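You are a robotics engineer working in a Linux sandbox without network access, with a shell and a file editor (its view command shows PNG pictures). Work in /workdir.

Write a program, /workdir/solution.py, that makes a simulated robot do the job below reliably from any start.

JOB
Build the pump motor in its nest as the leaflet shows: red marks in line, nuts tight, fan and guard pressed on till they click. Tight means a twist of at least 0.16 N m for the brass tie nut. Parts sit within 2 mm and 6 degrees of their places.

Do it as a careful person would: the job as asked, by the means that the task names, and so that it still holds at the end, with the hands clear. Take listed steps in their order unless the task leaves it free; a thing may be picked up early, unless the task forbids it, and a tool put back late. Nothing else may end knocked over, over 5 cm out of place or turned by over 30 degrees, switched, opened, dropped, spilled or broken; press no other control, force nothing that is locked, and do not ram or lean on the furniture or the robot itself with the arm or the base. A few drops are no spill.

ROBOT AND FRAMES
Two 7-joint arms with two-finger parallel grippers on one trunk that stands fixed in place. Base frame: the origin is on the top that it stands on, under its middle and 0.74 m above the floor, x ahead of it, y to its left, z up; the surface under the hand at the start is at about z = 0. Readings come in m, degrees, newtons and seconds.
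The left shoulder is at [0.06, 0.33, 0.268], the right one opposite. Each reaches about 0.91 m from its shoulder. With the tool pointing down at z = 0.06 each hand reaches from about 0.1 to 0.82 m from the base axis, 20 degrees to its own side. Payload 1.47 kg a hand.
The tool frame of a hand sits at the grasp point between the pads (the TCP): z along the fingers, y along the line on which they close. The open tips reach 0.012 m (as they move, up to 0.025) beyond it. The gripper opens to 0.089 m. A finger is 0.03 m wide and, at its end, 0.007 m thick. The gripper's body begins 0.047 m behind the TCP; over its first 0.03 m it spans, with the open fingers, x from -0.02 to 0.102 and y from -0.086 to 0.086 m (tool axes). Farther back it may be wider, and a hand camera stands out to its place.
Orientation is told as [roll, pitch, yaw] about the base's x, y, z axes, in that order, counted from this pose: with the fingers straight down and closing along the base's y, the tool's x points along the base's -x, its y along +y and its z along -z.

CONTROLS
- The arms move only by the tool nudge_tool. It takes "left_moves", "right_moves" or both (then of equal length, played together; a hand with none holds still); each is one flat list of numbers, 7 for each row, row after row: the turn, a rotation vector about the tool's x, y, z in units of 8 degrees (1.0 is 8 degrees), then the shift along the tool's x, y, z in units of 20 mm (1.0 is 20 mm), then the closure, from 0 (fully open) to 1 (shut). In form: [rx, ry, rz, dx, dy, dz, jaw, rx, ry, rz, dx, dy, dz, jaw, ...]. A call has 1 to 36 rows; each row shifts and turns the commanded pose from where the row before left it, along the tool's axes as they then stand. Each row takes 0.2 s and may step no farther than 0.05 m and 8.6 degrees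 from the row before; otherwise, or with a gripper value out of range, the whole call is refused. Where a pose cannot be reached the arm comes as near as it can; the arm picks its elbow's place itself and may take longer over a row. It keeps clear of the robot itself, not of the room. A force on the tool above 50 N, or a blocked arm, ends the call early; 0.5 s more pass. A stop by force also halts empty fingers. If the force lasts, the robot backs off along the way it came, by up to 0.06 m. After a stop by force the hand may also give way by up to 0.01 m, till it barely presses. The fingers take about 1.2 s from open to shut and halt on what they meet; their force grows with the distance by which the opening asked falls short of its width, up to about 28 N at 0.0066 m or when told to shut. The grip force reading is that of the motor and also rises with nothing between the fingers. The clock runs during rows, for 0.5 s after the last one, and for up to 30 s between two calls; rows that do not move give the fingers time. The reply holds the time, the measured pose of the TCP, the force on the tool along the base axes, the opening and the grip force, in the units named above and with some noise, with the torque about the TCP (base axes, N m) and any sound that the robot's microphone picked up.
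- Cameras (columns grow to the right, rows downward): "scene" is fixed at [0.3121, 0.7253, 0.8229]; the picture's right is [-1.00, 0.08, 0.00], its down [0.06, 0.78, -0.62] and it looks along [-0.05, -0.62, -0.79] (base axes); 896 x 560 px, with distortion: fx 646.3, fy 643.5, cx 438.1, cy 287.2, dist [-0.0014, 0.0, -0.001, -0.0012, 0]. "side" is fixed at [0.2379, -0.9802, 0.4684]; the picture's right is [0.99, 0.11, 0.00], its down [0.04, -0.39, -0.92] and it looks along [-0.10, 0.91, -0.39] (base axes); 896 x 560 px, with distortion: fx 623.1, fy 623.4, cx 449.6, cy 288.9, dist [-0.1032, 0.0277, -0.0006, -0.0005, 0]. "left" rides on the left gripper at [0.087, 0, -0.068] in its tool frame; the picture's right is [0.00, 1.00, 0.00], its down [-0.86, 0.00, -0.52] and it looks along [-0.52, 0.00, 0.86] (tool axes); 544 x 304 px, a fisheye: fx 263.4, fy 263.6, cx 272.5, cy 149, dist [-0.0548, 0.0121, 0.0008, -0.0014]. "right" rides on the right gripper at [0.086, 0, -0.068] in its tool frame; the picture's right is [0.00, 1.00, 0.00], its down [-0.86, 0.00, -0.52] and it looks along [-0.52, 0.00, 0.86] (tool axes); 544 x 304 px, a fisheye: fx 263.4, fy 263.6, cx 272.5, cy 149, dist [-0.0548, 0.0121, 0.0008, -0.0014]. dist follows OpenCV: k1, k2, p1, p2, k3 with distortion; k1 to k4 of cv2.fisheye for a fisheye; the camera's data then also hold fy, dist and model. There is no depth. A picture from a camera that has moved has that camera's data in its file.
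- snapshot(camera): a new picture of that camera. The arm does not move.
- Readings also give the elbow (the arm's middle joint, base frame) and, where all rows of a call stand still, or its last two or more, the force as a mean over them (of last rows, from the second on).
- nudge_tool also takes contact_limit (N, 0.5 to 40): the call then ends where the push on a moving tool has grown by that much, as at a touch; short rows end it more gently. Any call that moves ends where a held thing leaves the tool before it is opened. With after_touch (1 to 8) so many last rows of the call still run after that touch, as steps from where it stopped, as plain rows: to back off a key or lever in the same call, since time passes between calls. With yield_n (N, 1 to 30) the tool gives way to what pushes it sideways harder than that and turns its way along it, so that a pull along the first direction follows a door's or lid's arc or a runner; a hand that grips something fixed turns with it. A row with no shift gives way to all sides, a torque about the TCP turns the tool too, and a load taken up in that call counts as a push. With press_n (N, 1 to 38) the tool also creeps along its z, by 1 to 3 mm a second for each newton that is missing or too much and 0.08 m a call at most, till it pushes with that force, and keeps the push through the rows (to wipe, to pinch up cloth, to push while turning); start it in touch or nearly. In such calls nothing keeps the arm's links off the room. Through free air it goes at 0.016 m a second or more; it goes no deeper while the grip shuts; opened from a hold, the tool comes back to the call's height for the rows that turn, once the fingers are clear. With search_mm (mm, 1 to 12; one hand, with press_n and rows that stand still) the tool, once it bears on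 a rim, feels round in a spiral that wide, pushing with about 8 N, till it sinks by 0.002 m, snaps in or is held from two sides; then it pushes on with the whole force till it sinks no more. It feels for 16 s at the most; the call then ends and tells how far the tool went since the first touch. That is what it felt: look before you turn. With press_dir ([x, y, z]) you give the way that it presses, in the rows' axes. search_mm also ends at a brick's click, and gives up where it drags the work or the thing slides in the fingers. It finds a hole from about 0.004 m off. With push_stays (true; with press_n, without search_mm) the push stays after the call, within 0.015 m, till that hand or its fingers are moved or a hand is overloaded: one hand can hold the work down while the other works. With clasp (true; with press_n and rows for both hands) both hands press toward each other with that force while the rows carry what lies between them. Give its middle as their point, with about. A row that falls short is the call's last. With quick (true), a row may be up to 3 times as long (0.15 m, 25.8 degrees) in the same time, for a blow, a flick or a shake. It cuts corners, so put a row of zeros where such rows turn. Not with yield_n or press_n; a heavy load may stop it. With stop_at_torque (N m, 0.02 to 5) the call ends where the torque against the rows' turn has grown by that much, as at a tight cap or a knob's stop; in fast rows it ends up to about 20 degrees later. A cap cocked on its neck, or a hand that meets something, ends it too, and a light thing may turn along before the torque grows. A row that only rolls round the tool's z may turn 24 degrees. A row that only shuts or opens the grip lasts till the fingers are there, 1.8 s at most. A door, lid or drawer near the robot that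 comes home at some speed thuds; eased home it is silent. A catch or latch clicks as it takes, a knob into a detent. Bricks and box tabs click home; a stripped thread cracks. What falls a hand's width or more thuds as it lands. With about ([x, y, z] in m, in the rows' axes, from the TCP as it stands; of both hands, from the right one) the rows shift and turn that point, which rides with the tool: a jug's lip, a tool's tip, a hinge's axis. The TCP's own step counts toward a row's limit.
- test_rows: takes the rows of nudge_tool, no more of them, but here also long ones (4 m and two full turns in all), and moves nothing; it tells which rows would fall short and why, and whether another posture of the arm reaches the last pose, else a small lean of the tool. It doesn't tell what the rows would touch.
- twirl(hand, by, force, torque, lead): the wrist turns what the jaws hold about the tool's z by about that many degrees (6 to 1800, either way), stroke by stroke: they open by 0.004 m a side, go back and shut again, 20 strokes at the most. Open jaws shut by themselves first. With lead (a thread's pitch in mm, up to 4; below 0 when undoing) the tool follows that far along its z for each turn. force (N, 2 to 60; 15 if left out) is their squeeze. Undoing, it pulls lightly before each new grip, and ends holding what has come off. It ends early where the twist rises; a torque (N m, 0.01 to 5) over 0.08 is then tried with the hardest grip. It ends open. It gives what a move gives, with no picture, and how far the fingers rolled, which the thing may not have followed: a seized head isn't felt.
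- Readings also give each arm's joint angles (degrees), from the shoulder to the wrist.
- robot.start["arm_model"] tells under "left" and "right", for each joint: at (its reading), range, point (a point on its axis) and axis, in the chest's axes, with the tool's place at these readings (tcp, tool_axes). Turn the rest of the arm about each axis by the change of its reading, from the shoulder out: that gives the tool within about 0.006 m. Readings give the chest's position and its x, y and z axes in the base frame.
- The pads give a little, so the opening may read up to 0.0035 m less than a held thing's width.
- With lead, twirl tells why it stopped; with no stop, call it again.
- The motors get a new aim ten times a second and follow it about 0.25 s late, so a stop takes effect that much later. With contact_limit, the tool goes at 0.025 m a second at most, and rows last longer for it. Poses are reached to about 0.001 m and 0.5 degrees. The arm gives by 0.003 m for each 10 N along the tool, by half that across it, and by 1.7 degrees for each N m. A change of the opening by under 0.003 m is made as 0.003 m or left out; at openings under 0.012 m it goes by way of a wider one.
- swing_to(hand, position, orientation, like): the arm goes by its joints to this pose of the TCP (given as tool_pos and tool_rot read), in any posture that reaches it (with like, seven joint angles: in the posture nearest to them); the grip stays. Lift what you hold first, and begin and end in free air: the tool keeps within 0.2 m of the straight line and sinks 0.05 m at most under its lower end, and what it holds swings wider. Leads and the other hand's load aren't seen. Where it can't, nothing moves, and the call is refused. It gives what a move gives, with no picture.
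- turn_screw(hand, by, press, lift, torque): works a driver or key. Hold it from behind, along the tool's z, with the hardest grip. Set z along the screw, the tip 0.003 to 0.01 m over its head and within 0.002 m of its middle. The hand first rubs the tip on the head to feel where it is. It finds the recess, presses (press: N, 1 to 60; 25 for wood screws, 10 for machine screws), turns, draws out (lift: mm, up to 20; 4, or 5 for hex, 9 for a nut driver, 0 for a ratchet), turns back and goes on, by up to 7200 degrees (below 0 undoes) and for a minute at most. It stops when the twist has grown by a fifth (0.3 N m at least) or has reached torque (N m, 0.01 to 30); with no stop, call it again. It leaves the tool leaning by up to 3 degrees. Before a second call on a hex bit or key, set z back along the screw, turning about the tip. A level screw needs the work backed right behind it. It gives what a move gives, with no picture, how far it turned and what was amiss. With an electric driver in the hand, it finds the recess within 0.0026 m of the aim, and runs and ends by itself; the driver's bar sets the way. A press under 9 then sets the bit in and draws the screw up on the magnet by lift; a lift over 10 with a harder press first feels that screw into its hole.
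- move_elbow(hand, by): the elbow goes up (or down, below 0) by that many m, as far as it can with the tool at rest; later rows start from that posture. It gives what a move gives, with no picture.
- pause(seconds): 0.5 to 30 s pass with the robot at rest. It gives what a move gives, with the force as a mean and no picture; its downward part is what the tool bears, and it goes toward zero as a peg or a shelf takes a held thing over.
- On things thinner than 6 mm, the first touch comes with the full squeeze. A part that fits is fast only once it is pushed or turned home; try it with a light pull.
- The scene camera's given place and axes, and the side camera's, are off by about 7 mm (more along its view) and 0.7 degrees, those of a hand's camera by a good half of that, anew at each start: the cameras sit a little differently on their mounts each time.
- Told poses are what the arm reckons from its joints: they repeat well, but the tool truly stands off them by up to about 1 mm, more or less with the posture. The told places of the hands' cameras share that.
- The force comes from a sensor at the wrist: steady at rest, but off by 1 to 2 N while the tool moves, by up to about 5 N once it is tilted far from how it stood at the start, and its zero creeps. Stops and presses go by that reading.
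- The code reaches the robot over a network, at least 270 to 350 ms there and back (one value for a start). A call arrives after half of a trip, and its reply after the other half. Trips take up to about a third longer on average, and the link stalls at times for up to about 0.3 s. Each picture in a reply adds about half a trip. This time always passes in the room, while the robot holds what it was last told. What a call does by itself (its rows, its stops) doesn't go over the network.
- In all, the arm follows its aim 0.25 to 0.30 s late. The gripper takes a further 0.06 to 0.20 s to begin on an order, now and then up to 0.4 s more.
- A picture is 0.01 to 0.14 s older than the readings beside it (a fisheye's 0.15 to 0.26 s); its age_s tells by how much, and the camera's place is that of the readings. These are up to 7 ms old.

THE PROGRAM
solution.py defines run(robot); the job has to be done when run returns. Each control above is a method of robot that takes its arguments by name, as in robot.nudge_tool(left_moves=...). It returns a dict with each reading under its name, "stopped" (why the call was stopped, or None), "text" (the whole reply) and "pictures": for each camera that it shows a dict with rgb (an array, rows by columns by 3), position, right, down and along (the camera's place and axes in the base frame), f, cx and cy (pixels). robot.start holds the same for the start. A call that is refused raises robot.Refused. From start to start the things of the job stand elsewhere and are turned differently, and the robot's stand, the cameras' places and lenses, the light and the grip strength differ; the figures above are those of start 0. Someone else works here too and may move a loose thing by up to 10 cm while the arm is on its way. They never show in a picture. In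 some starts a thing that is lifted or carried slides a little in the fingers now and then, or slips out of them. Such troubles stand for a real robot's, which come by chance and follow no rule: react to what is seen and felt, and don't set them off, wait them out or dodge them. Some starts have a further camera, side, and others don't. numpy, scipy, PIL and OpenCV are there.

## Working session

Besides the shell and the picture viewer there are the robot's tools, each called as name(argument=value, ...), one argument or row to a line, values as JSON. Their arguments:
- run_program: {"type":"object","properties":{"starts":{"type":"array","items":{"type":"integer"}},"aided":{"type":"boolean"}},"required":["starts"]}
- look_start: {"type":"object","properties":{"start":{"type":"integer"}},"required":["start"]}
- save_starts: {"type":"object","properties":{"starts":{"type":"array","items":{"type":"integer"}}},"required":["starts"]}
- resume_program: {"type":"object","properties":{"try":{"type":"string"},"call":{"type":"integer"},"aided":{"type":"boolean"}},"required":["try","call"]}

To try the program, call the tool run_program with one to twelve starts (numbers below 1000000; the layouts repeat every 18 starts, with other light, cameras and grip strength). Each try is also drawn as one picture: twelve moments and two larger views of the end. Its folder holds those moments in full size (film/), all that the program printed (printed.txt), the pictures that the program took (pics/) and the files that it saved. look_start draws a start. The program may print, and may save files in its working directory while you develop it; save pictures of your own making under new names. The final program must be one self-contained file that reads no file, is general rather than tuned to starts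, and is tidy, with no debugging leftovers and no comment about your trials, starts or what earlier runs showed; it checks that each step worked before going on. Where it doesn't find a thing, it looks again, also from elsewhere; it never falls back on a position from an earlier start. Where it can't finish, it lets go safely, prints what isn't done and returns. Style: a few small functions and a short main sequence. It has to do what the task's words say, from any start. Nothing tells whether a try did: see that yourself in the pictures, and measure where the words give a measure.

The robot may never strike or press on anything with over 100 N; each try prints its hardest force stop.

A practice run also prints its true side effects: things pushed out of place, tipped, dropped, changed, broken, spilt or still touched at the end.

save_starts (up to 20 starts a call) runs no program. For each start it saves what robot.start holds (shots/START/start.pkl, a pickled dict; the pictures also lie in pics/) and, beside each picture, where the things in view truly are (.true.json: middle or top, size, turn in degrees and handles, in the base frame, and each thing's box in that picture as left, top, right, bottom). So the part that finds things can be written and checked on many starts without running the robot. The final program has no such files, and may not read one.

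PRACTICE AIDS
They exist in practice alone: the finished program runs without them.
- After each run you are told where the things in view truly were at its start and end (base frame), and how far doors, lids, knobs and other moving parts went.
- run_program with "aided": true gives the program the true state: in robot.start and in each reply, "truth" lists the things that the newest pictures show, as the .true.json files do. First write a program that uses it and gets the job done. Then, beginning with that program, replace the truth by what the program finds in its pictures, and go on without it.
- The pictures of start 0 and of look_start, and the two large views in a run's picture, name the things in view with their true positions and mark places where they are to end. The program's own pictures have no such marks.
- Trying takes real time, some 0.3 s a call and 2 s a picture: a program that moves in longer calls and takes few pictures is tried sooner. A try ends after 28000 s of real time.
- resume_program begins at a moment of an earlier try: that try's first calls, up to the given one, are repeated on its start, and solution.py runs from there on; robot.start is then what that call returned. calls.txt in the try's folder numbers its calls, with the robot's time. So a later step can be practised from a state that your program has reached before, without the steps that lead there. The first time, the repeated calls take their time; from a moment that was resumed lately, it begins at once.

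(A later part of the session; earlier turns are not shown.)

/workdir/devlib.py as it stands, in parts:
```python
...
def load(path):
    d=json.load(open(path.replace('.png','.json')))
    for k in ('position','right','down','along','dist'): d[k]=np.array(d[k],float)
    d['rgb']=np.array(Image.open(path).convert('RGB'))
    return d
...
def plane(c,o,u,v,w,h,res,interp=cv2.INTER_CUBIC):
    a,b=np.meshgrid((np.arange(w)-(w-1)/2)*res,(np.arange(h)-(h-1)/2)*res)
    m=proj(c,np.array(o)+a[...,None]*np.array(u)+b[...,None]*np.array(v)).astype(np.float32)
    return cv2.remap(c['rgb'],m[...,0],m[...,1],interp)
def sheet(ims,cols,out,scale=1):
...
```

run_program(
  starts=[7,8,14,15,12,9],
  aided=true,
)

```text
start 7: the program ran to its end; ended at 285 s after 137 calls; force stops 0; side effects: none; picture: runs/006_start7/film.png
truly, at the start (base frame, m): end shield middle [0.478, 0.267, 0.039], turned 118.0 degrees; black-sealed bearing middle [0.207, -0.053, 0.004], turned -168.0 degrees; black-sealed bearing middle [0.254, 0.346, 0.004], turned 140.0 degrees; small stator middle [0.246, 0.166, 0.023], turned -140.0 degrees; small rotor middle [0.079, 0.039, 0.053], turned 126.0 degrees; brass spacer middle [0.032, 0.123, 0.008], turned 42.0 degrees; flanged crankcase middle [0.414, -0.294, 0.023], turned 34.0 degrees; weighted eccentric middle [0.289, -0.222, 0.015], turned 155.0 degrees; red-sealed bearing middle [0.394, -0.091, 0.004], turned -44.0 degrees; piston rod middle [0.277, -0.415, 0.01], turned -90.0 degrees; blue collar middle [0.152, -0.297, 0.005], turned 119.0 degrees; brass tie nut middle [0.485, -0.411, 0.007], turned -156.0 degrees; brass tie nut middle [0.157, -0.212, 0.007], turned 17.0 degrees; white fan middle [0.134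, -0.089, 0.007], turned 27.0 degrees; four-legged guard middle [0.427, 0.043, 0.033], turned -37.0 degrees; pump motor leaflet middle [0.605, -0.13, 0.133], turned -91.0 degrees
truly, at the end (base frame, m): end shield middle [0.478, 0.268, 0.039], turned 118.0 degrees; black-sealed bearing middle [0.207, -0.053, 0.004], turned -169.0 degrees; black-sealed bearing middle [0.254, 0.346, 0.004], turned 140.0 degrees; small stator middle [0.246, 0.166, 0.023], turned -140.0 degrees; small rotor middle [0.079, 0.039, 0.053], turned 126.0 degrees; brass spacer middle [0.032, 0.123, 0.008], turned 42.0 degrees; flanged crankcase middle [0.414, -0.294, 0.023], turned 34.0 degrees; weighted eccentric middle [0.289, -0.222, 0.015], turned 155.0 degrees; red-sealed bearing middle [0.394, -0.091, 0.004], turned -44.0 degrees; piston rod middle [0.277, -0.415, 0.01], turned -90.0 degrees; blue collar middle [0.152, -0.297, 0.005], turned 119.0 degrees; brass tie nut middle [0.485, -0.411, 0.007], turned -156.0 degrees; brass tie nut middle [0.157, -0.212, 0.007], turned 17.0 degrees; white fan middle [0.134, -0.089, 0.007], turned 27.0 degrees; four-legged guard middle [0.427, 0.043, 0.033], turned -37.0 degrees; head gasket middle [0.42, 0.74, 0.019], turned -90.0 degrees
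tool changed by as much as was asked; the commanded pose now lies on the row's line, as far along as the tool got [-0.2, -0.3, -1.0] ["left joints allow a turn about the tool's z of: [250.0, -180.0]", "stopped in row 1 (left hand): the force on the tool changed by as much as was asked; the commanded pose now lies on the row's line, as far along as the tool got"]
stator [0.246 0.166 0.   ] 138.59671707762845 {'name': 'small stator', 'centre': [0.246, 0.166, 0.023], 'size': [0.056, 0.056, 0.046], 'yaw': -140.0, 'tilt': 0, 'foot_top_z': [0.0, 0.046]}
  go left [0.1999 0.2066 0.0828] -> [0.2072 0.1997 0.1173] None [-0.5, -0.4, -0.1] ['left hand out of reach, approached as far as the arm can: row 6 (row 6: joint 2, 4 at its end (1 is at the shoulder); short by 0.036 m and 2.0 degrees)', "left joints allow a turn about the tool's z of: [220.0, -120.0]"]
 grip 0.0552 28.0 [0.3, -1.1, 0.4] [0.2461, 0.166, 0.0496]
 weight [-0.4, -0.2, -4.0] 0.0552
   0 [-0.7, -0.4, -3.6] [0.2, 0.4, 0.1]
   1 [-0.3, -0.6, -3.3] [0.2, 0.4, 0.1]
   2 [0.0, 0.2, -3.1] [0.1, 0.5, 0.1]
   3 [0.3, 0.5, -3.3] [0.2, 0.5, 0.0]
   4 [-0.1, 0.2, -3.2] [0.1, 0.7, -0.1]
   5 [-0.3, 0.5, -3.2] [0.1, 0.5, 0.0]
   6 [0.0, -0.1, -3.6] [0.1, 0.5, 0.0]
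   7 [0.0, -0.2, -3.6] [0.2, 0.5, 0.1]
   8 [-0.5, -0.2, -3.5] [0.1, 0.6, 0.0]
   9 [-0.4, -0.3, -3.3] [0.2, 0.6, 0.0]
  go left [0.2461 0.166  0.0496] -> [0.2464 0.1659 0.0496] stopped in row 1 (left hand): the force on the tool changed by as much as was asked; the commanded pose now lies on the row's line, as far along as the tool got [-0.2, -0.1, -2.5] ["left joints allow a turn about the tool's z of: [220.0, -200.0]", "stopped in row 1 (left hand): the force on the tool changed by as much as was asked; the commanded pose now lies on the row's line, as far along as the tool got"]
black [ 0.207 -0.053  0.   ] 110.9974019808619 {'name': 'black-sealed bearing', 'centre': [0.207, -0.053, 0.004], 'size': [0.026, 0.026, 0.008], 'yaw': -168.0, 'tilt': 0, 'foot_top_z': [0.0, 0.008]}
 grip 0.0256 27.8 [-0.4, 0.2, 0.4] [0.2071, -0.0532, 0.0274]
 weight [-0.3, -0.5, -0.1] 0.0256
   0 [-0.3, -0.1, -0.1] [0.1, 1.0, 0.0]
   1 [0.0, -0.2, -0.2] [0.2, 1.0, 0.0]
   2 [-0.6, 0.5, -0.4] [0.3, 0.9, 0.0]
   3 [0.0, 0.5, 0.4] [0.2, 1.0, 0.0]
   4 [-0.1, 0.3, 0.3] [0.1, 1.0, 0.0]
   5 [-0.1, 0.1, 0.1] [0.3, 0.8, 0.0]
   6 [-0.1, -0.3, 0.0] [0.3, 0.8, 0.0]
   7 [-0.4, -0.1, -0.1] [0.2, 1.0, 0.0]
   8 [-0.6, -0.7, -0.1] [0.1, 0.9, 0.0]
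   9 [-0.3, -0.3, 0.1] [0.2, 1.0, 0.2]

start 8: the program crashed; ended at 8 s after 3 calls; force stops 0; side effects: none; picture: runs/006_start8/film.png
truly, at the start (base frame, m): end shield middle [0.092, 0.182, 0.039], turned -161.0 degrees; black-sealed bearing middle [0.167, 0.019, 0.004], turned -26.0 degrees; black-sealed bearing middle [0.361, -0.175, 0.004], turned 166.0 degrees; small stator middle [0.298, 0.105, 0.023], turned -16.0 degrees; small rotor middle [0.365, 0.119, 0.053], turned -180.0 degrees; brass spacer middle [0.286, 0.191, 0.008], turned -171.0 degrees; flanged crankcase middle [0.092, -0.559, 0.023], turned -145.0 degrees; weighted eccentric middle [0.386, -0.408, 0.008], turned -108.0 degrees; red-sealed bearing middle [0.155, -0.068, 0.004], turned -161.0 degrees; piston rod middle [0.224, -0.609, 0.01], turned 99.0 degrees; blue collar middle [0.28, -0.351, 0.005], turned -21.0 degrees; brass tie nut middle [0.154, -0.272, 0.007], turned 87.0 degrees; brass tie nut middle [0.365, -0.219, 0.007], turned -176.0 degrees; white fan middle [0.227, 0.27, 0.007], turned 10.0 degrees; four-legged guard middle [0.369, 0.241, 0.033], turned 155.0 degrees; pump motor leaflet middle [0.585, -0.176, 0.133], turned -100.0 degrees
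truly, at the end (base frame, m): end shield middle [0.092, 0.182, 0.039], turned -161.0 degrees; black-sealed bearing middle [0.167, 0.019, 0.004], turned -26.0 degrees; black-sealed bearing middle [0.361, -0.175, 0.004], turned 166.0 degrees; small stator middle [0.298, 0.105, 0.023], turned -16.0 degrees; small rotor middle [0.365, 0.119, 0.053], turned -180.0 degrees; brass spacer middle [0.286, 0.191, 0.008], turned -171.0 degrees; flanged crankcase middle [0.092, -0.559, 0.023], turned -145.0 degrees; weighted eccentric middle [0.386, -0.408, 0.008], turned -108.0 degrees; red-sealed bearing middle [0.155, -0.068, 0.004], turned -161.0 degrees; piston rod middle [0.224, -0.609, 0.01], turned 99.0 degrees; blue collar middle [0.28, -0.351, 0.005], turned -21.0 degrees; brass tie nut middle [0.154, -0.272, 0.007], turned 87.0 degrees; brass tie nut middle [0.365, -0.219, 0.007], turned -176.0 degrees; white fan middle [0.227, 0.27, 0.007], turned 10.0 degrees; four-legged guard middle [0.369, 0.241, 0.033], turned 155.0 degrees; head gasket middle [0.42, 0.74, 0.019], turned -90.0 degrees
fan [0.227 0.27  0.   ] 254.4463424070614 {'name': 'white fan', 'centre': [0.227, 0.27, 0.007], 'size': [0.049, 0.049, 0.014], 'yaw': 10.0, 'tilt': 0, 'foot_top_z': [0.0, 0.014]}
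Traceback (most recent call last):
  File "solution.py", line 23, in run
    x.to(h,c+[0,0,0.3],yaw)
    ~~~~^^^^^^^^^^^^^^^^^^^
  File "/workdir/xl.py", line 72, in _to
    return s.swing(h,p,down(yaw),np.clip(planar(h,p,yaw),-174,174))
           ~~~~~~~^^^^^^^^^^^^^^^^^^^^^^^^^^^^^^^^^^^^^^^^^^^^^^^^^
  File "/workdir/xl.py", line 40, in swing
    s.r=s.robot.swing_to(hand=h,position=[float(a) for a in p],orientation=[float(a) for a in e],**kw)
        ~~~~~~~~~~~~~~~~^^^^^^^^^^^^^^^^^^^^^^^^^^^^^^^^^^^^^^^^^^^^^^^^^^^^^^^^^^^^^^^^^^^^^^^^^^^^^^
Refused: it found no way there; nothing moved

start 14: the program ran to its end; ended at 284 s after 137 calls; force stops 0; side effects: none; picture: runs/006_start14/film.png
truly, at the start (base frame, m): end shield middle [0.002, 0.45, 0.039], turned -175.0 degrees; black-sealed bearing middle [0.351, 0.201, 0.004], turned -95.0 degrees; black-sealed bearing middle [0.054, 0.251, 0.004], turned 15.0 degrees; small stator middle [0.2, 0.384, 0.023], turned 96.0 degrees; small rotor middle [0.202, 0.051, 0.053], turned 65.0 degrees; brass spacer middle [0.332, 0.519, 0.008], turned -68.0 degrees; flanged crankcase middle [0.075, -0.124, 0.023], turned 82.0 degrees; weighted eccentric middle [0.212, -0.092, 0.008], turned -25.0 degrees; red-sealed bearing middle [0.282, -0.005, 0.004], turned 56.0 degrees; piston rod middle [0.337, -0.281, 0.01], turned -142.0 degrees; blue collar middle [0.159, -0.011, 0.005], turned 136.0 degrees; brass tie nut middle [0.126, 0.097, 0.007], turned -100.0 degrees; brass tie nut middle [0.046, 0.179, 0.007], turned -132.0 degrees; white fan middle [0.234, 0.289, 0.007], turned 86.0 degrees; four-legged guard middle [0.195, 0.555, 0.033], turned -120.0 degrees; pump motor leaflet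 middle [0.506, 0.171, 0.133], turned -87.0 degrees
truly, at the end (base frame, m): end shield middle [0.002, 0.45, 0.039], turned -175.0 degrees; black-sealed bearing middle [0.351, 0.201, 0.004], turned -95.0 degrees; black-sealed bearing middle [0.054, 0.251, 0.004], turned 15.0 degrees; small stator middle [0.2, 0.384, 0.023], turned 96.0 degrees; small rotor middle [0.24, 0.102, 0.016], turned 143.0 degrees; brass spacer middle [0.332, 0.519, 0.008], turned -68.0 degrees; flanged crankcase middle [0.075, -0.124, 0.023], turned 82.0 degrees; weighted eccentric middle [0.212, -0.092, 0.008], turned -25.0 degrees; red-sealed bearing middle [0.283, -0.005, 0.004], turned 56.0 degrees; piston rod middle [0.339, -0.281, 0.01], turned -142.0 degrees; blue collar middle [0.16, -0.011, 0.005], turned 136.0 degrees; brass tie nut middle [0.126, 0.097, 0.007], turned -100.0 degrees; brass tie nut middle [0.046, 0.179, 0.007], turned -132.0 degrees; white fan middle [0.234, 0.289, 0.007], turned 86.0 degrees; four-legged guard middle [0.195, 0.555, 0.033], turned -120.0 degrees; electric cross screwdriver middle [0.211, -0.91, 0.159], turned -90.0 degrees
low a turn about the tool's z of: [150.0, -200.0]", "stopped in row 6 (right hand): the force on the tool changed by as much as was asked; the commanded pose now lies on the row's line, as far along as the tool got"]
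 grip 0.0101 28.3 [-0.5, -0.1, 3.0] [0.3372, -0.2806, 0.0396]
 weight [-0.3, 0.3, -0.6] 0.0101
   0 [-0.4, 0.1, -0.2] [-0.9, -0.6, -0.2]
   1 [0.1, 0.6, 0.0] [-0.8, -0.6, 0.0]
   2 [-0.3, -0.3, -1.0] [-0.7, -0.6, -0.2]
   3 [-0.2, -0.3, -2.0] [-0.7, -0.5, -0.4]
   4 [-0.1, -0.3, -1.1] [-0.6, -0.6, -0.2]
   5 [-0.1, -0.6, -1.0] [-0.9, -0.8, -0.3]
  go right [ 0.27   -0.05    0.3181] -> [ 0.2699 -0.0545  0.3168] None [-0.4, 0.0, -0.6] ["right hand out of reach, approached as far as the arm can: row 4 (row 4: the arm would meet the robot's body; short by 0.002 m and 6.0 degrees)", "right joints allow a turn about the tool's z of: [0.0, -360.0]"]
   6 [-0.4, 0.0, -0.6] [-0.6, -0.5, -0.3]
   7 [-0.4, 0.3, -0.1] [-0.7, -0.7, -0.3]
   8 [-0.2, 0.5, 0.0] [-0.9, -0.6, -0.4]
   9 [-0.2, -0.1, -0.3] [-0.8, -0.7, -0.2]
collar [ 0.159 -0.011  0.   ] 252.75854060106002 {'name': 'blue collar', 'centre': [0.159, -0.011, 0.005], 'size': [0.022, 0.022, 0.01], 'yaw': 136.0, 'tilt': 0, 'foot_top_z': [0.0, 0.01]}
 grip 0.022 28.1 [-0.1, 0.2, 0.3] [0.1593, -0.0113, 0.0293]
 weight [-0.1, 0.3, 0.2] 0.022
   0 [-0.4, 0.4, 0.1] [-0.6, -0.7, 0.0]
   1 [0.1, 0.7, 0.5] [-0.8, -0.5, 0.1]
   2 [-0.3, 0.0, -0.9] [-0.6, -0.5, 0.2]
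   3 [0.1, -0.8, -1.3] [-0.5, -0.8, -0.1]
   4 [0.1, -0.3, -0.7] [-0.6, -0.7, 0.2]
   5 [-0.2, -0.1, -1.1] [-0.5, -0.5, -0.1]
  go right [ 0.27   -0.05    0.3242] -> [ 0.2699 -0.0551  0.3229] None [0.0, 0.1, -0.4] ["right hand out of reach, approached as far as the arm can: row 4 (row 4: the arm would meet the robot's body; short by 0.002 m and 5.0 degrees)", "right joints allow a turn about the tool's z of: [0.0, -360.0]"]
   6 [0.0, 0.1, -0.4] [-0.7, -0.8, 0.2]
   7 [0.0, 0.1, 0.2] [-0.6, -0.6, 0.0]
   8 [0.2, 0.3, 0.2] [-0.6, -0.6, 0.0]
   9 [0.1, 0.1, 0.0] [-0.5, -0.5, -0.2]
  go right [ 0.1593 -0.0113  0.0293] -> [ 0.159  -0.0112  0.0294] stopped in row 1 (right hand): the force on the tool changed by as much as was asked; the commanded pose now lies on the row's line, as far along as the tool got [0.0, 0.2, 0.5] ["right joints allow a turn about the tool's z of: [170.0, -170.0]", "stopped in row 1 (right hand): the force on the tool changed by as much as was asked; the commanded pose now lies on the row's line, as far along as the tool got"]

start 15: the program ran to its end; ended at 97 s after 47 calls; force stops 0; side effects: none; picture: runs/006_start15/film.png
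truly, at the start (base frame, m): end shield middle [0.189, -0.115, 0.039], turned 104.0 degrees; black-sealed bearing middle [0.019, -0.168, 0.004], turned -76.0 degrees; black-sealed bearing middle [0.273, 0.27, 0.004], turned 175.0 degrees; small stator middle [0.108, 0.065, 0.023], turned -4.0 degrees; small rotor middle [0.267, 0.137, 0.053], turned 98.0 degrees; brass spacer middle [0.233, 0.18, 0.008], turned 175.0 degrees; flanged crankcase middle [0.204, -0.556, 0.023], turned -103.0 degrees; weighted eccentric middle [0.175, -0.287, 0.008], turned -111.0 degrees; red-sealed bearing middle [0.356, -0.299, 0.004], turned -53.0 degrees; piston rod middle [0.281, -0.445, 0.01], turned -170.0 degrees; blue collar middle [0.197, -0.38, 0.005], turned -126.0 degrees; brass tie nut middle [-0.001, -0.414, 0.007], turned 170.0 degrees; brass tie nut middle [0.348, -0.526, 0.007], turned 165.0 degrees; white fan middle [-0.058, -0.166, 0.007], turned 140.0 degrees; four-legged guard middle [0.084, 0.221, 0.033], turned -147.0 degrees; pump motor leaflet middle [0.533, -0.264, 0.133], turned -84.0 degrees
truly, at the end (base frame, m): end shield middle [0.189, -0.115, 0.039], turned 104.0 degrees; black-sealed bearing middle [0.019, -0.168, 0.004], turned -76.0 degrees; black-sealed bearing middle [0.273, 0.27, 0.004], turned 175.0 degrees; small stator middle [0.108, 0.065, 0.023], turned -4.0 degrees; small rotor middle [0.269, 0.135, 0.053], turned 99.0 degrees; brass spacer middle [0.233, 0.18, 0.008], turned 175.0 degrees; flanged crankcase middle [0.204, -0.556, 0.023], turned -102.0 degrees; weighted eccentric middle [0.175, -0.287, 0.008], turned -111.0 degrees; red-sealed bearing middle [0.356, -0.299, 0.004], turned -53.0 degrees; piston rod middle [0.281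, -0.445, 0.01], turned -170.0 degrees; blue collar middle [0.197, -0.38, 0.005], turned -126.0 degrees; brass tie nut middle [-0.001, -0.414, 0.007], turned 170.0 degrees; brass tie nut middle [0.348, -0.526, 0.007], turned 165.0 degrees; white fan middle [-0.058, -0.166, 0.007], turned 140.0 degrees; four-legged guard middle [0.084, 0.221, 0.033], turned -147.0 degrees; silver outlet head middle [0.205, 0.69, 0.011], turned -90.0 degrees
rotor [0.267 0.137 0.   ] 137.0045340321059 {'name': 'small rotor', 'centre': [0.267, 0.137, 0.053], 'size': [0.032, 0.032, 0.105], 'yaw': 98.0, 'tilt': 0, 'foot_top_z': [0.0, 0.105]}
 grip 0.0097 27.6 [-0.5, 0.1, 0.2] [0.2667, 0.1372, 0.1055]
 weight [0.0, 0.2, -1.8] 0.0097
  go right [0.27   0.0335 0.2412] -> [0.2709 0.0183 0.236 ] stopped in row 3 (right hand): the arm was blocked (forearm on something outside); the commanded pose is now the measured one [0.6, -0.2, 1.4] ["right joints allow a turn about the tool's z of: [360.0, -70.0]", 'the right forearm leant on something, up to 58 N', 'hardest press of base, trunk or arm so far: 57 N', 'stops so far: 1', 'stopped in row 3 (right hand): the arm was blocked (forearm on something outside); the commanded pose is now the measured one']
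   0 [-0.3, 0.2, -1.5] [0.4, 0.0, 1.2]
   1 [0.5, -0.1, -1.3] [0.5, -0.1, 1.1]
   2 [-0.7, 0.3, -2.2] [0.4, -0.2, 1.1]
   3 [-0.8, 0.2, -2.5] [0.4, -0.2, 1.1]
   4 [-0.6, 0.0, -2.2] [0.5, -0.2, 1.2]
   5 [-0.3, 0.8, -2.4] [0.5, -0.2, 1.1]
   6 [0.1, 0.3, -1.7] [0.6, -0.2, 1.2]
   7 [-0.1, 0.1, -1.9] [0.6, -0.1, 1.1]
   8 [0.2, -0.2, -1.9] [0.6, -0.2, 1.2]
   9 [0.0, 0.4, -1.7] [0.6, -0.2, 1.3]
  go left [0.2667 0.1372 0.1055] -> [0.2661 0.1373 0.1058] stopped in row 1 (left hand): the force on the tool changed by as much as was asked; the commanded pose now lies on the row's line, as far along as the tool got [-0.2, 0.2, -1.8] ["left joints allow a turn about the tool's z of: [220.0, -220.0]", 'hardest press of base, trunk or arm so far: 57 N', 'stops so far: 1', "stopped in row 1 (left hand): the force on the tool changed by as much as was asked; the commanded pose now lies on the row's line, as far along as the tool got"]

start 12: the program crashed; ended at 85 s after 48 calls; force stops 0; side effects: none; picture: runs/006_start12/film.png
truly, at the start (base frame, m): end shield middle [0.159, -0.042, 0.039], turned 44.0 degrees; black-sealed bearing middle [0.239, 0.05, 0.004], turned -106.0 degrees; black-sealed bearing middle [0.409, 0.167, 0.004], turned 110.0 degrees; small stator middle [0.171, 0.289, 0.023], turned -142.0 degrees; small rotor middle [0.428, 0.076, 0.053], turned -37.0 degrees; brass spacer middle [0.351, 0.105, 0.008], turned 108.0 degrees; flanged crankcase middle [0.235, -0.37, 0.023], turned 84.0 degrees; weighted eccentric middle [0.385, -0.638, 0.008], turned -67.0 degrees; red-sealed bearing middle [0.381, -0.175, 0.004], turned 73.0 degrees; piston rod middle [0.366, -0.482, 0.01], turned -56.0 degrees; blue collar middle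 [0.203, -0.59, 0.005], turned 32.0 degrees; brass tie nut middle [0.257, -0.462, 0.007], turned -50.0 degrees; brass tie nut middle [0.227, -0.247, 0.007], turned -66.0 degrees; white fan middle [0.261, 0.245, 0.007], turned -175.0 degrees; four-legged guard middle [0.136, 0.106, 0.033], turned 103.0 degrees; pump motor leaflet middle [0.552, -0.215, 0.133], turned -91.0 degrees
truly, at the end (base frame, m): end shield middle [0.159, -0.042, 0.039], turned 44.0 degrees; black-sealed bearing middle [0.239, 0.05, 0.004], turned -106.0 degrees; black-sealed bearing middle [0.409, 0.167, 0.004], turned 110.0 degrees; small stator middle [0.171, 0.289, 0.023], turned -142.0 degrees; small rotor middle [0.428, 0.076, 0.053], turned -37.0 degrees; brass spacer middle [0.351, 0.105, 0.008], turned 108.0 degrees; flanged crankcase middle [0.235, -0.37, 0.023], turned 84.0 degrees; weighted eccentric middle [0.385, -0.638, 0.008], turned -67.0 degrees; red-sealed bearing middle [0.381, -0.175, 0.004], turned 73.0 degrees; piston rod middle [0.366, -0.482, 0.01], turned -56.0 degrees; blue collar middle [0.203, -0.59, 0.005], turned 32.0 degrees; brass tie nut middle [0.257, -0.462, 0.007], turned -50.0 degrees; brass tie nut middle [0.227, -0.247, 0.007], turned -66.0 degrees; white fan middle [0.261, 0.245, 0.007], turned -175.0 degrees; four-legged guard middle [0.136, 0.106, 0.033], turned 103.0 degrees; silver outlet head middle [0.255, 0.74, 0.011], turned -90.0 degrees
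235 -0.37   0.3  ] -> [ 0.2003 -0.374   0.1543] None [0.0, 0.1, 0.4] ["right hand out of reach, approached as far as the arm can: row 1 (row 1: the arm would meet the robot's body; short by 0.037 m and 0.0 degrees)", "right joints allow a turn about the tool's z of: [0.0, -10.0]"]
 weight [0.0, 0.1, 0.4] 0.0
   0 [0.1, 0.0, 0.1] [-0.1, 0.4, -0.2]
   1 [0.4, 0.2, 0.2] [0.1, 0.3, -0.3]
   2 [-0.2, -0.2, 0.1] [0.1, 0.4, -0.2]
   3 [-0.6, -0.3, 0.1] [0.3, 0.2, -0.4]
   4 [-0.2, -0.1, 0.0] [0.1, 0.2, -0.4]
   5 [-0.3, 0.2, 0.3] [0.0, 0.3, -0.3]
  go right [ 0.27   -0.05    0.3138] -> [ 0.27   -0.053   0.3138] None [0.2, 0.0, 0.0] ["right hand out of reach, approached as far as the arm can: row 4 (row 4: the arm would meet the robot's body; short by 0.002 m and 7.0 degrees)", "right joints allow a turn about the tool's z of: [0.0, -360.0]"]
   6 [0.2, 0.0, 0.0] [0.2, 0.4, -0.2]
   7 [0.1, 0.1, 0.0] [0.3, 0.2, -0.4]
   8 [0.1, 0.0, 0.3] [0.2, 0.3, -0.5]
   9 [0.1, 0.1, 0.1] [0.2, 0.3, -0.5]
  go right [ 0.2003 -0.374   0.1543] -> [ 0.2    -0.3733  0.1596] None [0.2, 0.0, 0.1] ["right hand out of reach, approached as far as the arm can: row 1 (row 1: the arm would meet the robot's body; short by 0.005 m and 0.0 degrees)", "right joints allow a turn about the tool's z of: [0.0, -80.0]"]
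nut [ 0.227 -0.247  0.   ] 106.14192764618933 {'name': 'brass tie nut', 'centre': [0.227, -0.247, 0.007], 'size': [0.021, 0.021, 0.014], 'yaw': -66.0, 'tilt': 0, 'foot_top_z': [0.0, 0.014]}
Traceback (most recent call last):
  File "solution.py", line 23, in run
    x.to(h,c+[0,0,0.3],yaw)
    ~~~~^^^^^^^^^^^^^^^^^^^
  File "/workdir/xl.py", line 72, in _to
    return s.swing(h,p,down(yaw),np.clip(planar(h,p,yaw),-174,174))
           ~~~~~~~^^^^^^^^^^^^^^^^^^^^^^^^^^^^^^^^^^^^^^^^^^^^^^^^^
  File "/workdir/xl.py", line 40, in swing
    s.r=s.robot.swing_to(hand=h,position=[float(a) for a in p],orientation=[float(a) for a in e],**kw)
        ~~~~~~~~~~~~~~~~^^^^^^^^^^^^^^^^^^^^^^^^^^^^^^^^^^^^^^^^^^^^^^^^^^^^^^^^^^^^^^^^^^^^^^^^^^^^^^
Refused: it found no way there; nothing moved

start 9: the program ran to its end; ended at 88 s after 47 calls; force stops 0; side effects: none; picture: runs/006_start9/film.png
truly, at the start (base frame, m): end shield middle [0.125, 0.118, 0.039], turned -14.0 degrees; black-sealed bearing middle [0.223, 0.411, 0.004], turned -39.0 degrees; black-sealed bearing middle [0.138, 0.244, 0.004], turned -28.0 degrees; small stator middle [0.37, 0.494, 0.023], turned 75.0 degrees; small rotor middle [0.431, 0.294, 0.053], turned -74.0 degrees; brass spacer middle [0.316, 0.259, 0.008], turned 50.0 degrees; flanged crankcase middle [0.14, -0.036, 0.023], turned -80.0 degrees; weighted eccentric middle [0.243, -0.206, 0.008], turned -29.0 degrees; red-sealed bearing middle [0.367, 0.058, 0.004], turned -167.0 degrees; piston rod middle [0.019, -0.153, 0.01], turned 131.0 degrees; blue collar middle [0.389, -0.426, 0.005], turned -120.0 degrees; brass tie nut middle [0.396, -0.077, 0.007], turned 75.0 degrees; brass tie nut middle [0.345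, -0.187, 0.007], turned -44.0 degrees; white fan middle [0.223, 0.259, 0.007], turned 101.0 degrees; four-legged guard middle [0.251, 0.158, 0.033], turned -129.0 degrees; pump motor leaflet middle [0.594, 0.028, 0.133], turned -87.0 degrees
truly, at the end (base frame, m): end shield middle [0.125, 0.118, 0.039], turned -14.0 degrees; black-sealed bearing middle [0.223, 0.411, 0.004], turned -39.0 degrees; black-sealed bearing middle [0.138, 0.244, 0.004], turned -28.0 degrees; small stator middle [0.37, 0.494, 0.023], turned 75.0 degrees; small rotor middle [0.431, 0.294, 0.053], turned -74.0 degrees; brass spacer middle [0.316, 0.259, 0.008], turned 50.0 degrees; flanged crankcase middle [0.14, -0.036, 0.023], turned -80.0 degrees; weighted eccentric middle [0.244, -0.207, 0.008], turned -29.0 degrees; red-sealed bearing middle [0.367, 0.058, 0.004], turned -167.0 degrees; piston rod middle [0.019, -0.153, 0.01], turned 131.0 degrees; blue collar middle [0.389, -0.426, 0.005], turned -120.0 degrees; brass tie nut middle [0.396, -0.077, 0.007], turned 75.0 degrees; brass tie nut middle [0.345, -0.187, 0.007], turned -44.0 degrees; white fan middle [0.223, 0.259, 0.007], turned 101.0 degrees; four-legged guard middle [0.251, 0.158, 0.033], turned -129.0 degrees; scrap tray middle [0.3, -0.85, 0.015], turned -90.0 degrees
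eccentric [ 0.243 -0.206  0.   ] 214.12139523351746 {'name': 'weighted eccentric', 'centre': [0.243, -0.206, 0.008], 'size': [0.04, 0.044, 0.016], 'yaw': -29.0, 'tilt': 0, 'foot_top_z': [0.0, 0.016]}
  go right [ 0.1921 -0.2405  0.0528] -> [ 0.2079 -0.2293  0.1251] None [0.0, -0.1, -0.1] ['right hand out of reach, approached as far as the arm can: row 6 (row 6: joint 2, 4 at its end (1 is at the shoulder); short by 0.038 m and 2.0 degrees)', "right joints allow a turn about the tool's z of: [130.0, -150.0]"]
  go right [ 0.1932 -0.17    0.0528] -> [ 0.2073 -0.2192  0.1151] None [-0.3, -0.3, 0.0] ['right hand out of reach, approached as far as the arm can: row 2 (row 2: joint 2, 4 at its end (1 is at the shoulder); short by 0.006 m and 4.0 degrees)', "right joints allow a turn about the tool's z of: [110.0, -170.0]"]
  go right [ 0.258  -0.2656  0.0528] -> [ 0.2103 -0.221   0.1141] None [-0.4, -0.1, 0.1] ['right hand out of reach, approached as far as the arm can: row 1 (row 1: joint 2, 4 at its end (1 is at the shoulder); short by 0.005 m and 4.0 degrees)', "right joints allow a turn about the tool's z of: [110.0, -170.0]"]
  go right [ 0.243  -0.206   0.0343] -> [ 0.2436 -0.2055  0.0396] stopped in row 4 (right hand): the force on the tool changed by as much as was asked; the commanded pose now lies on the row's line, as far along as the tool got [-0.1, 0.3, 0.2] ["right joints allow a turn about the tool's z of: [120.0, -220.0]", "stopped in row 4 (right hand): the force on the tool changed by as much as was asked; the commanded pose now lies on the row's line, as far along as the tool got"]
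 grip 0.0 22.6 [0.0, -0.1, 1.0] [0.2432, -0.2067, 0.0403]
 weight [-0.1, 0.0, 0.1] 0.0
   0 [-0.2, -0.2, 0.2] [-0.6, -1.0, -1.2]
   1 [-0.7, -0.2, 0.2] [-0.7, -1.1, -1.2]
   2 [0.2, -0.5, 0.8] [-0.5, -1.1, -1.0]
   3 [0.6, -2.0, 1.2] [-0.6, -1.1, -1.3]
   4 [0.5, -0.8, 0.5] [-0.6, -0.9, -1.3]
   5 [0.3, -0.8, 0.5] [-0.5, -1.1, -1.2]
  go right [ 0.27   -0.05    0.3263] -> [ 0.2705 -0.0552  0.3248] None [0.0, -0.3, 0.2] ["right hand out of reach, approached as far as the arm can: row 4 (row 4: the arm would meet the robot's body; short by 0.002 m and 4.0 degrees)", "right joints allow a turn about the tool's z of: [0.0, -360.0]"]
   6 [0.0, -0.3, 0.2] [-0.5, -1.0, -1.3]
   7 [0.0, -0.2, 0.3] [-0.4, -1.1, -1.3]
   8 [-0.3, 0.0, 0.1] [-0.6, -1.1, -1.4]
   9 [-0.2, -0.3, 0.3] [-0.6, -1.2, -1.4]
```

```bash
cd /workdir; cat > show.py <<'E'
import sys
from devlib import *
def crop(f,P,half,n=460,flip=False):
    c=load(f); a=np.array(P)-c['position']; a/=np.linalg.norm(a)
    r=c['right']-a*(a@c['right']); r/=np.linalg.norm(r); d=np.cross(a,r)
    im=plane(c,P,r,d,n,n,2*half/n,cv2.INTER_LANCZOS4).astype(float)
    return (255*(im/255)**0.65).astype(np.uint8)
def part(d,name,half,s,mid,out,sel=range(10)):
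    ims=[]
    T=json.load(open(f'{d}/{name}_pre.json'))
    p=np.array(T['read'][('left' if s>0 else 'right')+'_tool_pos']); p[2]=mid
    for k in('top0','top1','top2','pre'): ims.append(crop(f'{d}/{name}_{k}.png',p,half))
    for i in sel: ims.append(crop(f'{d}/{name}_show{i}.png',[0.27,0.05*s,0.30],half))
    sheet(ims,4,out)
E
python3 -c "
from show import *
part('runs/006_start7/my','shield',0.06,1,0.02,'v/a.png',[0,1,2,3,4,5,6,8])
part('runs/006_start7/my','stator',0.04,1,0.03,'v/b.png',[0,1,2,3])"
```

```text
(no output)
```

View /workdir/v/a.png

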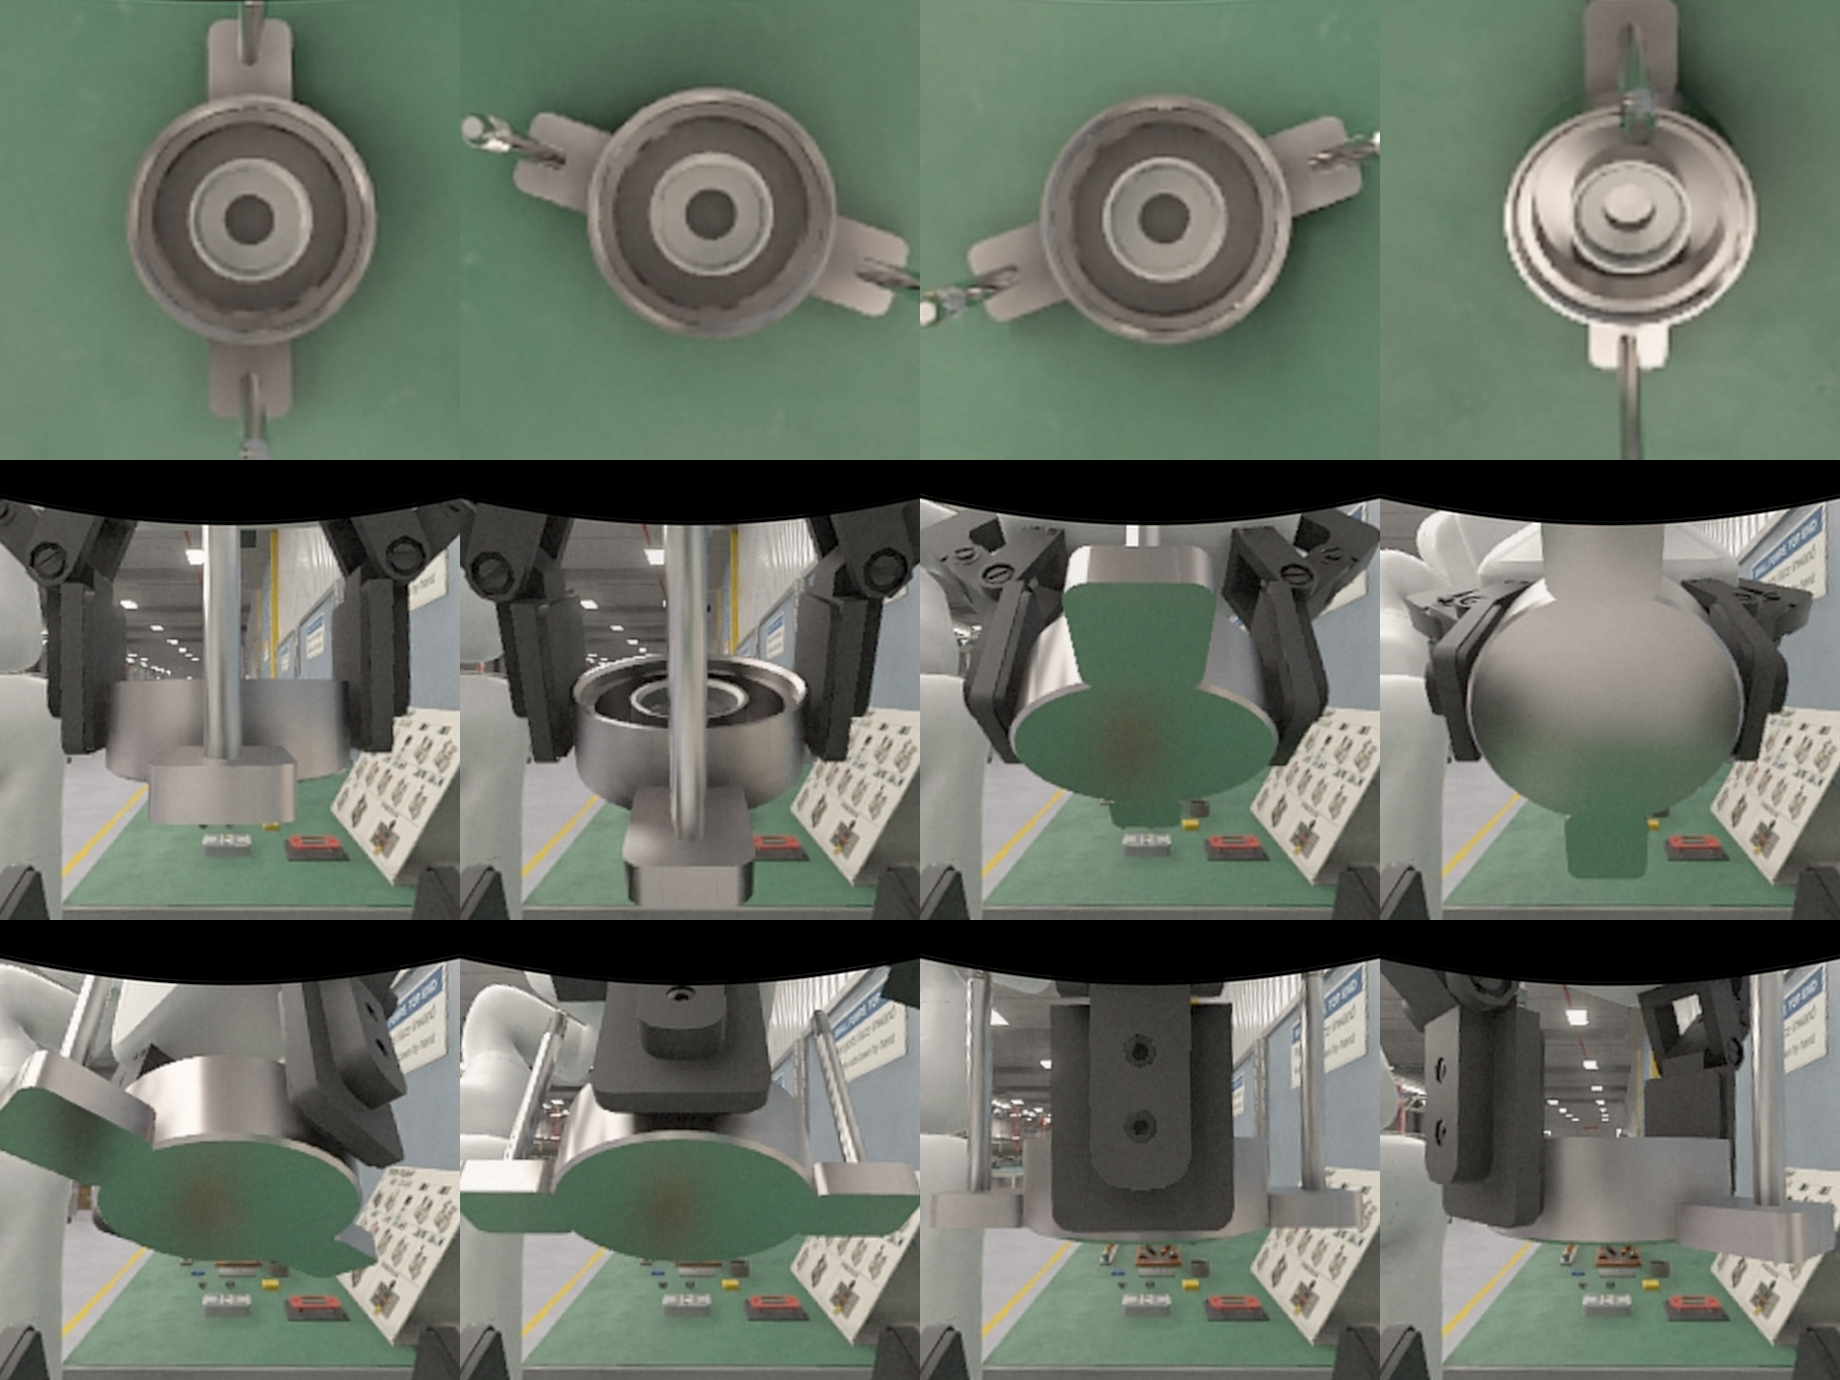

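View /workdir/v/b.png

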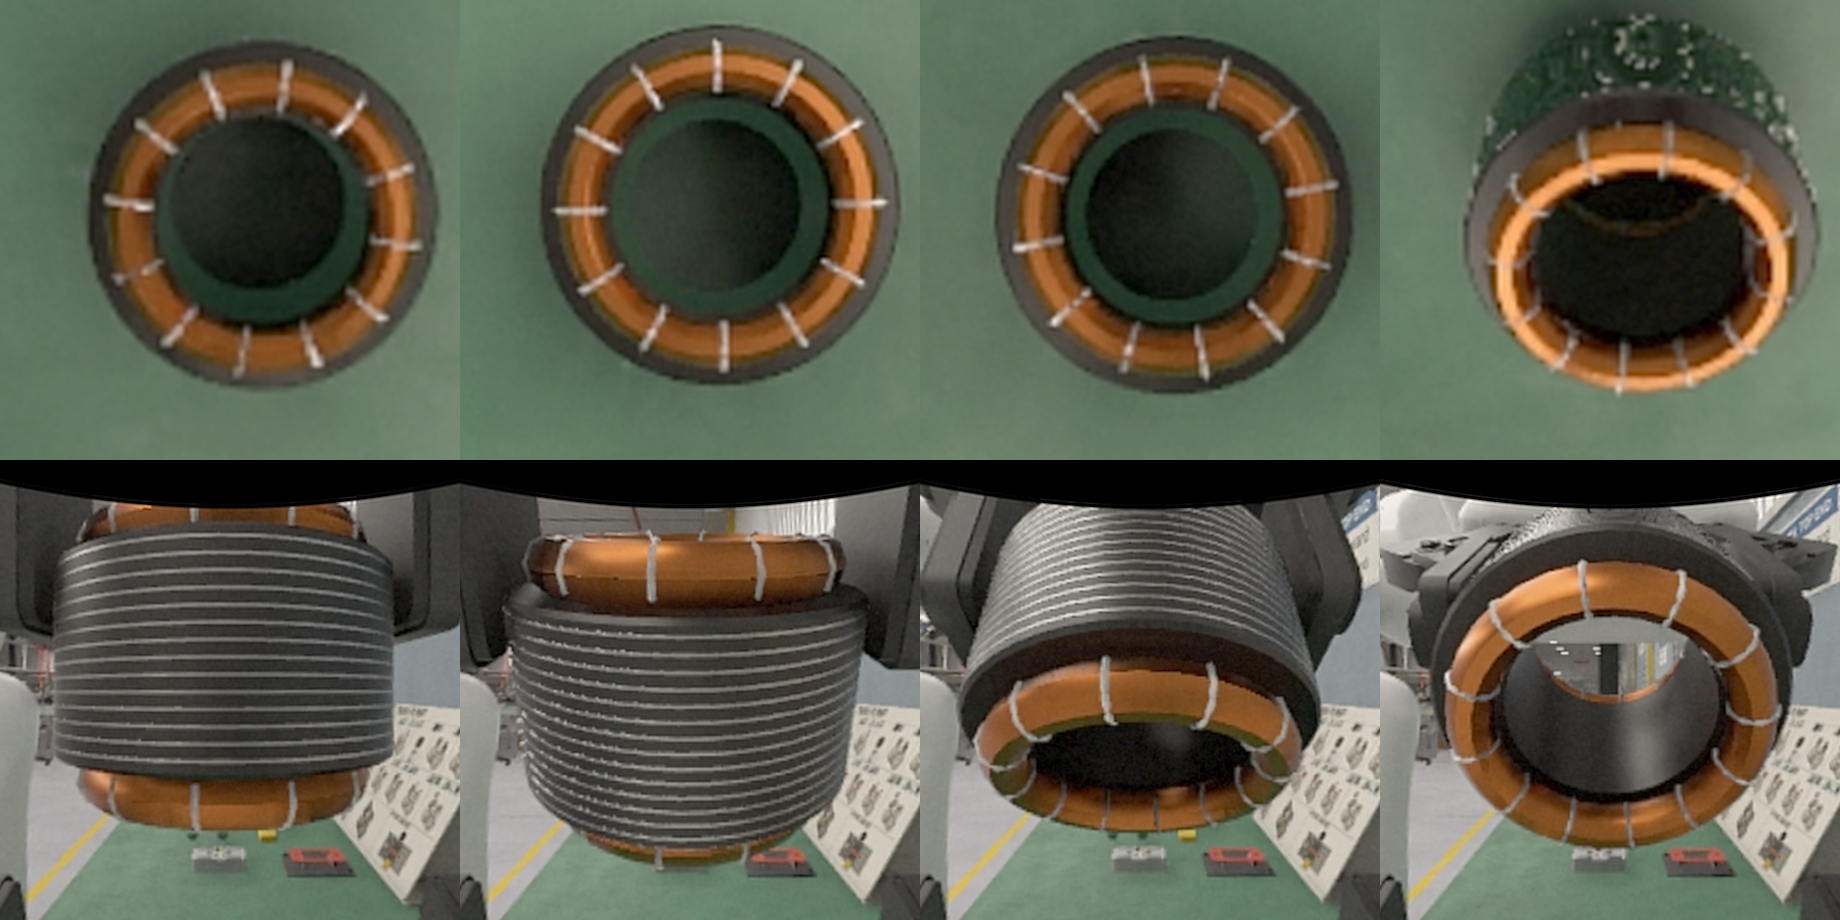

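```bash
cd /workdir; python3 -c "
from show import *
part('runs/006_start14/my','rod',0.045,-1,0.01,'v/a.png',[0,1,2,3,4,5,6,9])
ims=[]
def tops(d,name,h,half,mid,ks=('top0','pre')):
    p=np.array(json.load(open(f'{d}/{name}_pre.json'))['read'][h+'_tool_pos']); p[2]=mid
    return [crop(f'{d}/{name}_{k}.png',p,half,400) for k in ks]
def sh(d,name,s,half,sel): return [crop(f'{d}/{name}_show{i}.png',[0.27,0.05*s,0.30],half,400) for i in sel]
a='runs/006_start14/my';b='runs/006_start7/my';c='runs/006_start15/my'
ims=tops(a,'red','right',0.025,0.008)+sh(a,'red',-1,0.025,[1,3])+tops(b,'black','left',0.025,0.008)+sh(b,'black',1,0.025,[1,3])+tops(a,'collar','right',0.025,0.008)+sh(a,'collar',-1,0.025,[1,3])+tops(c,'rotor','left',0.05,0.04,['top0'])+sh(c,'rotor',1,0.05,[0,1,3])
sheet(ims,4,'v/b.png')
"
```

```text
(no output)
```

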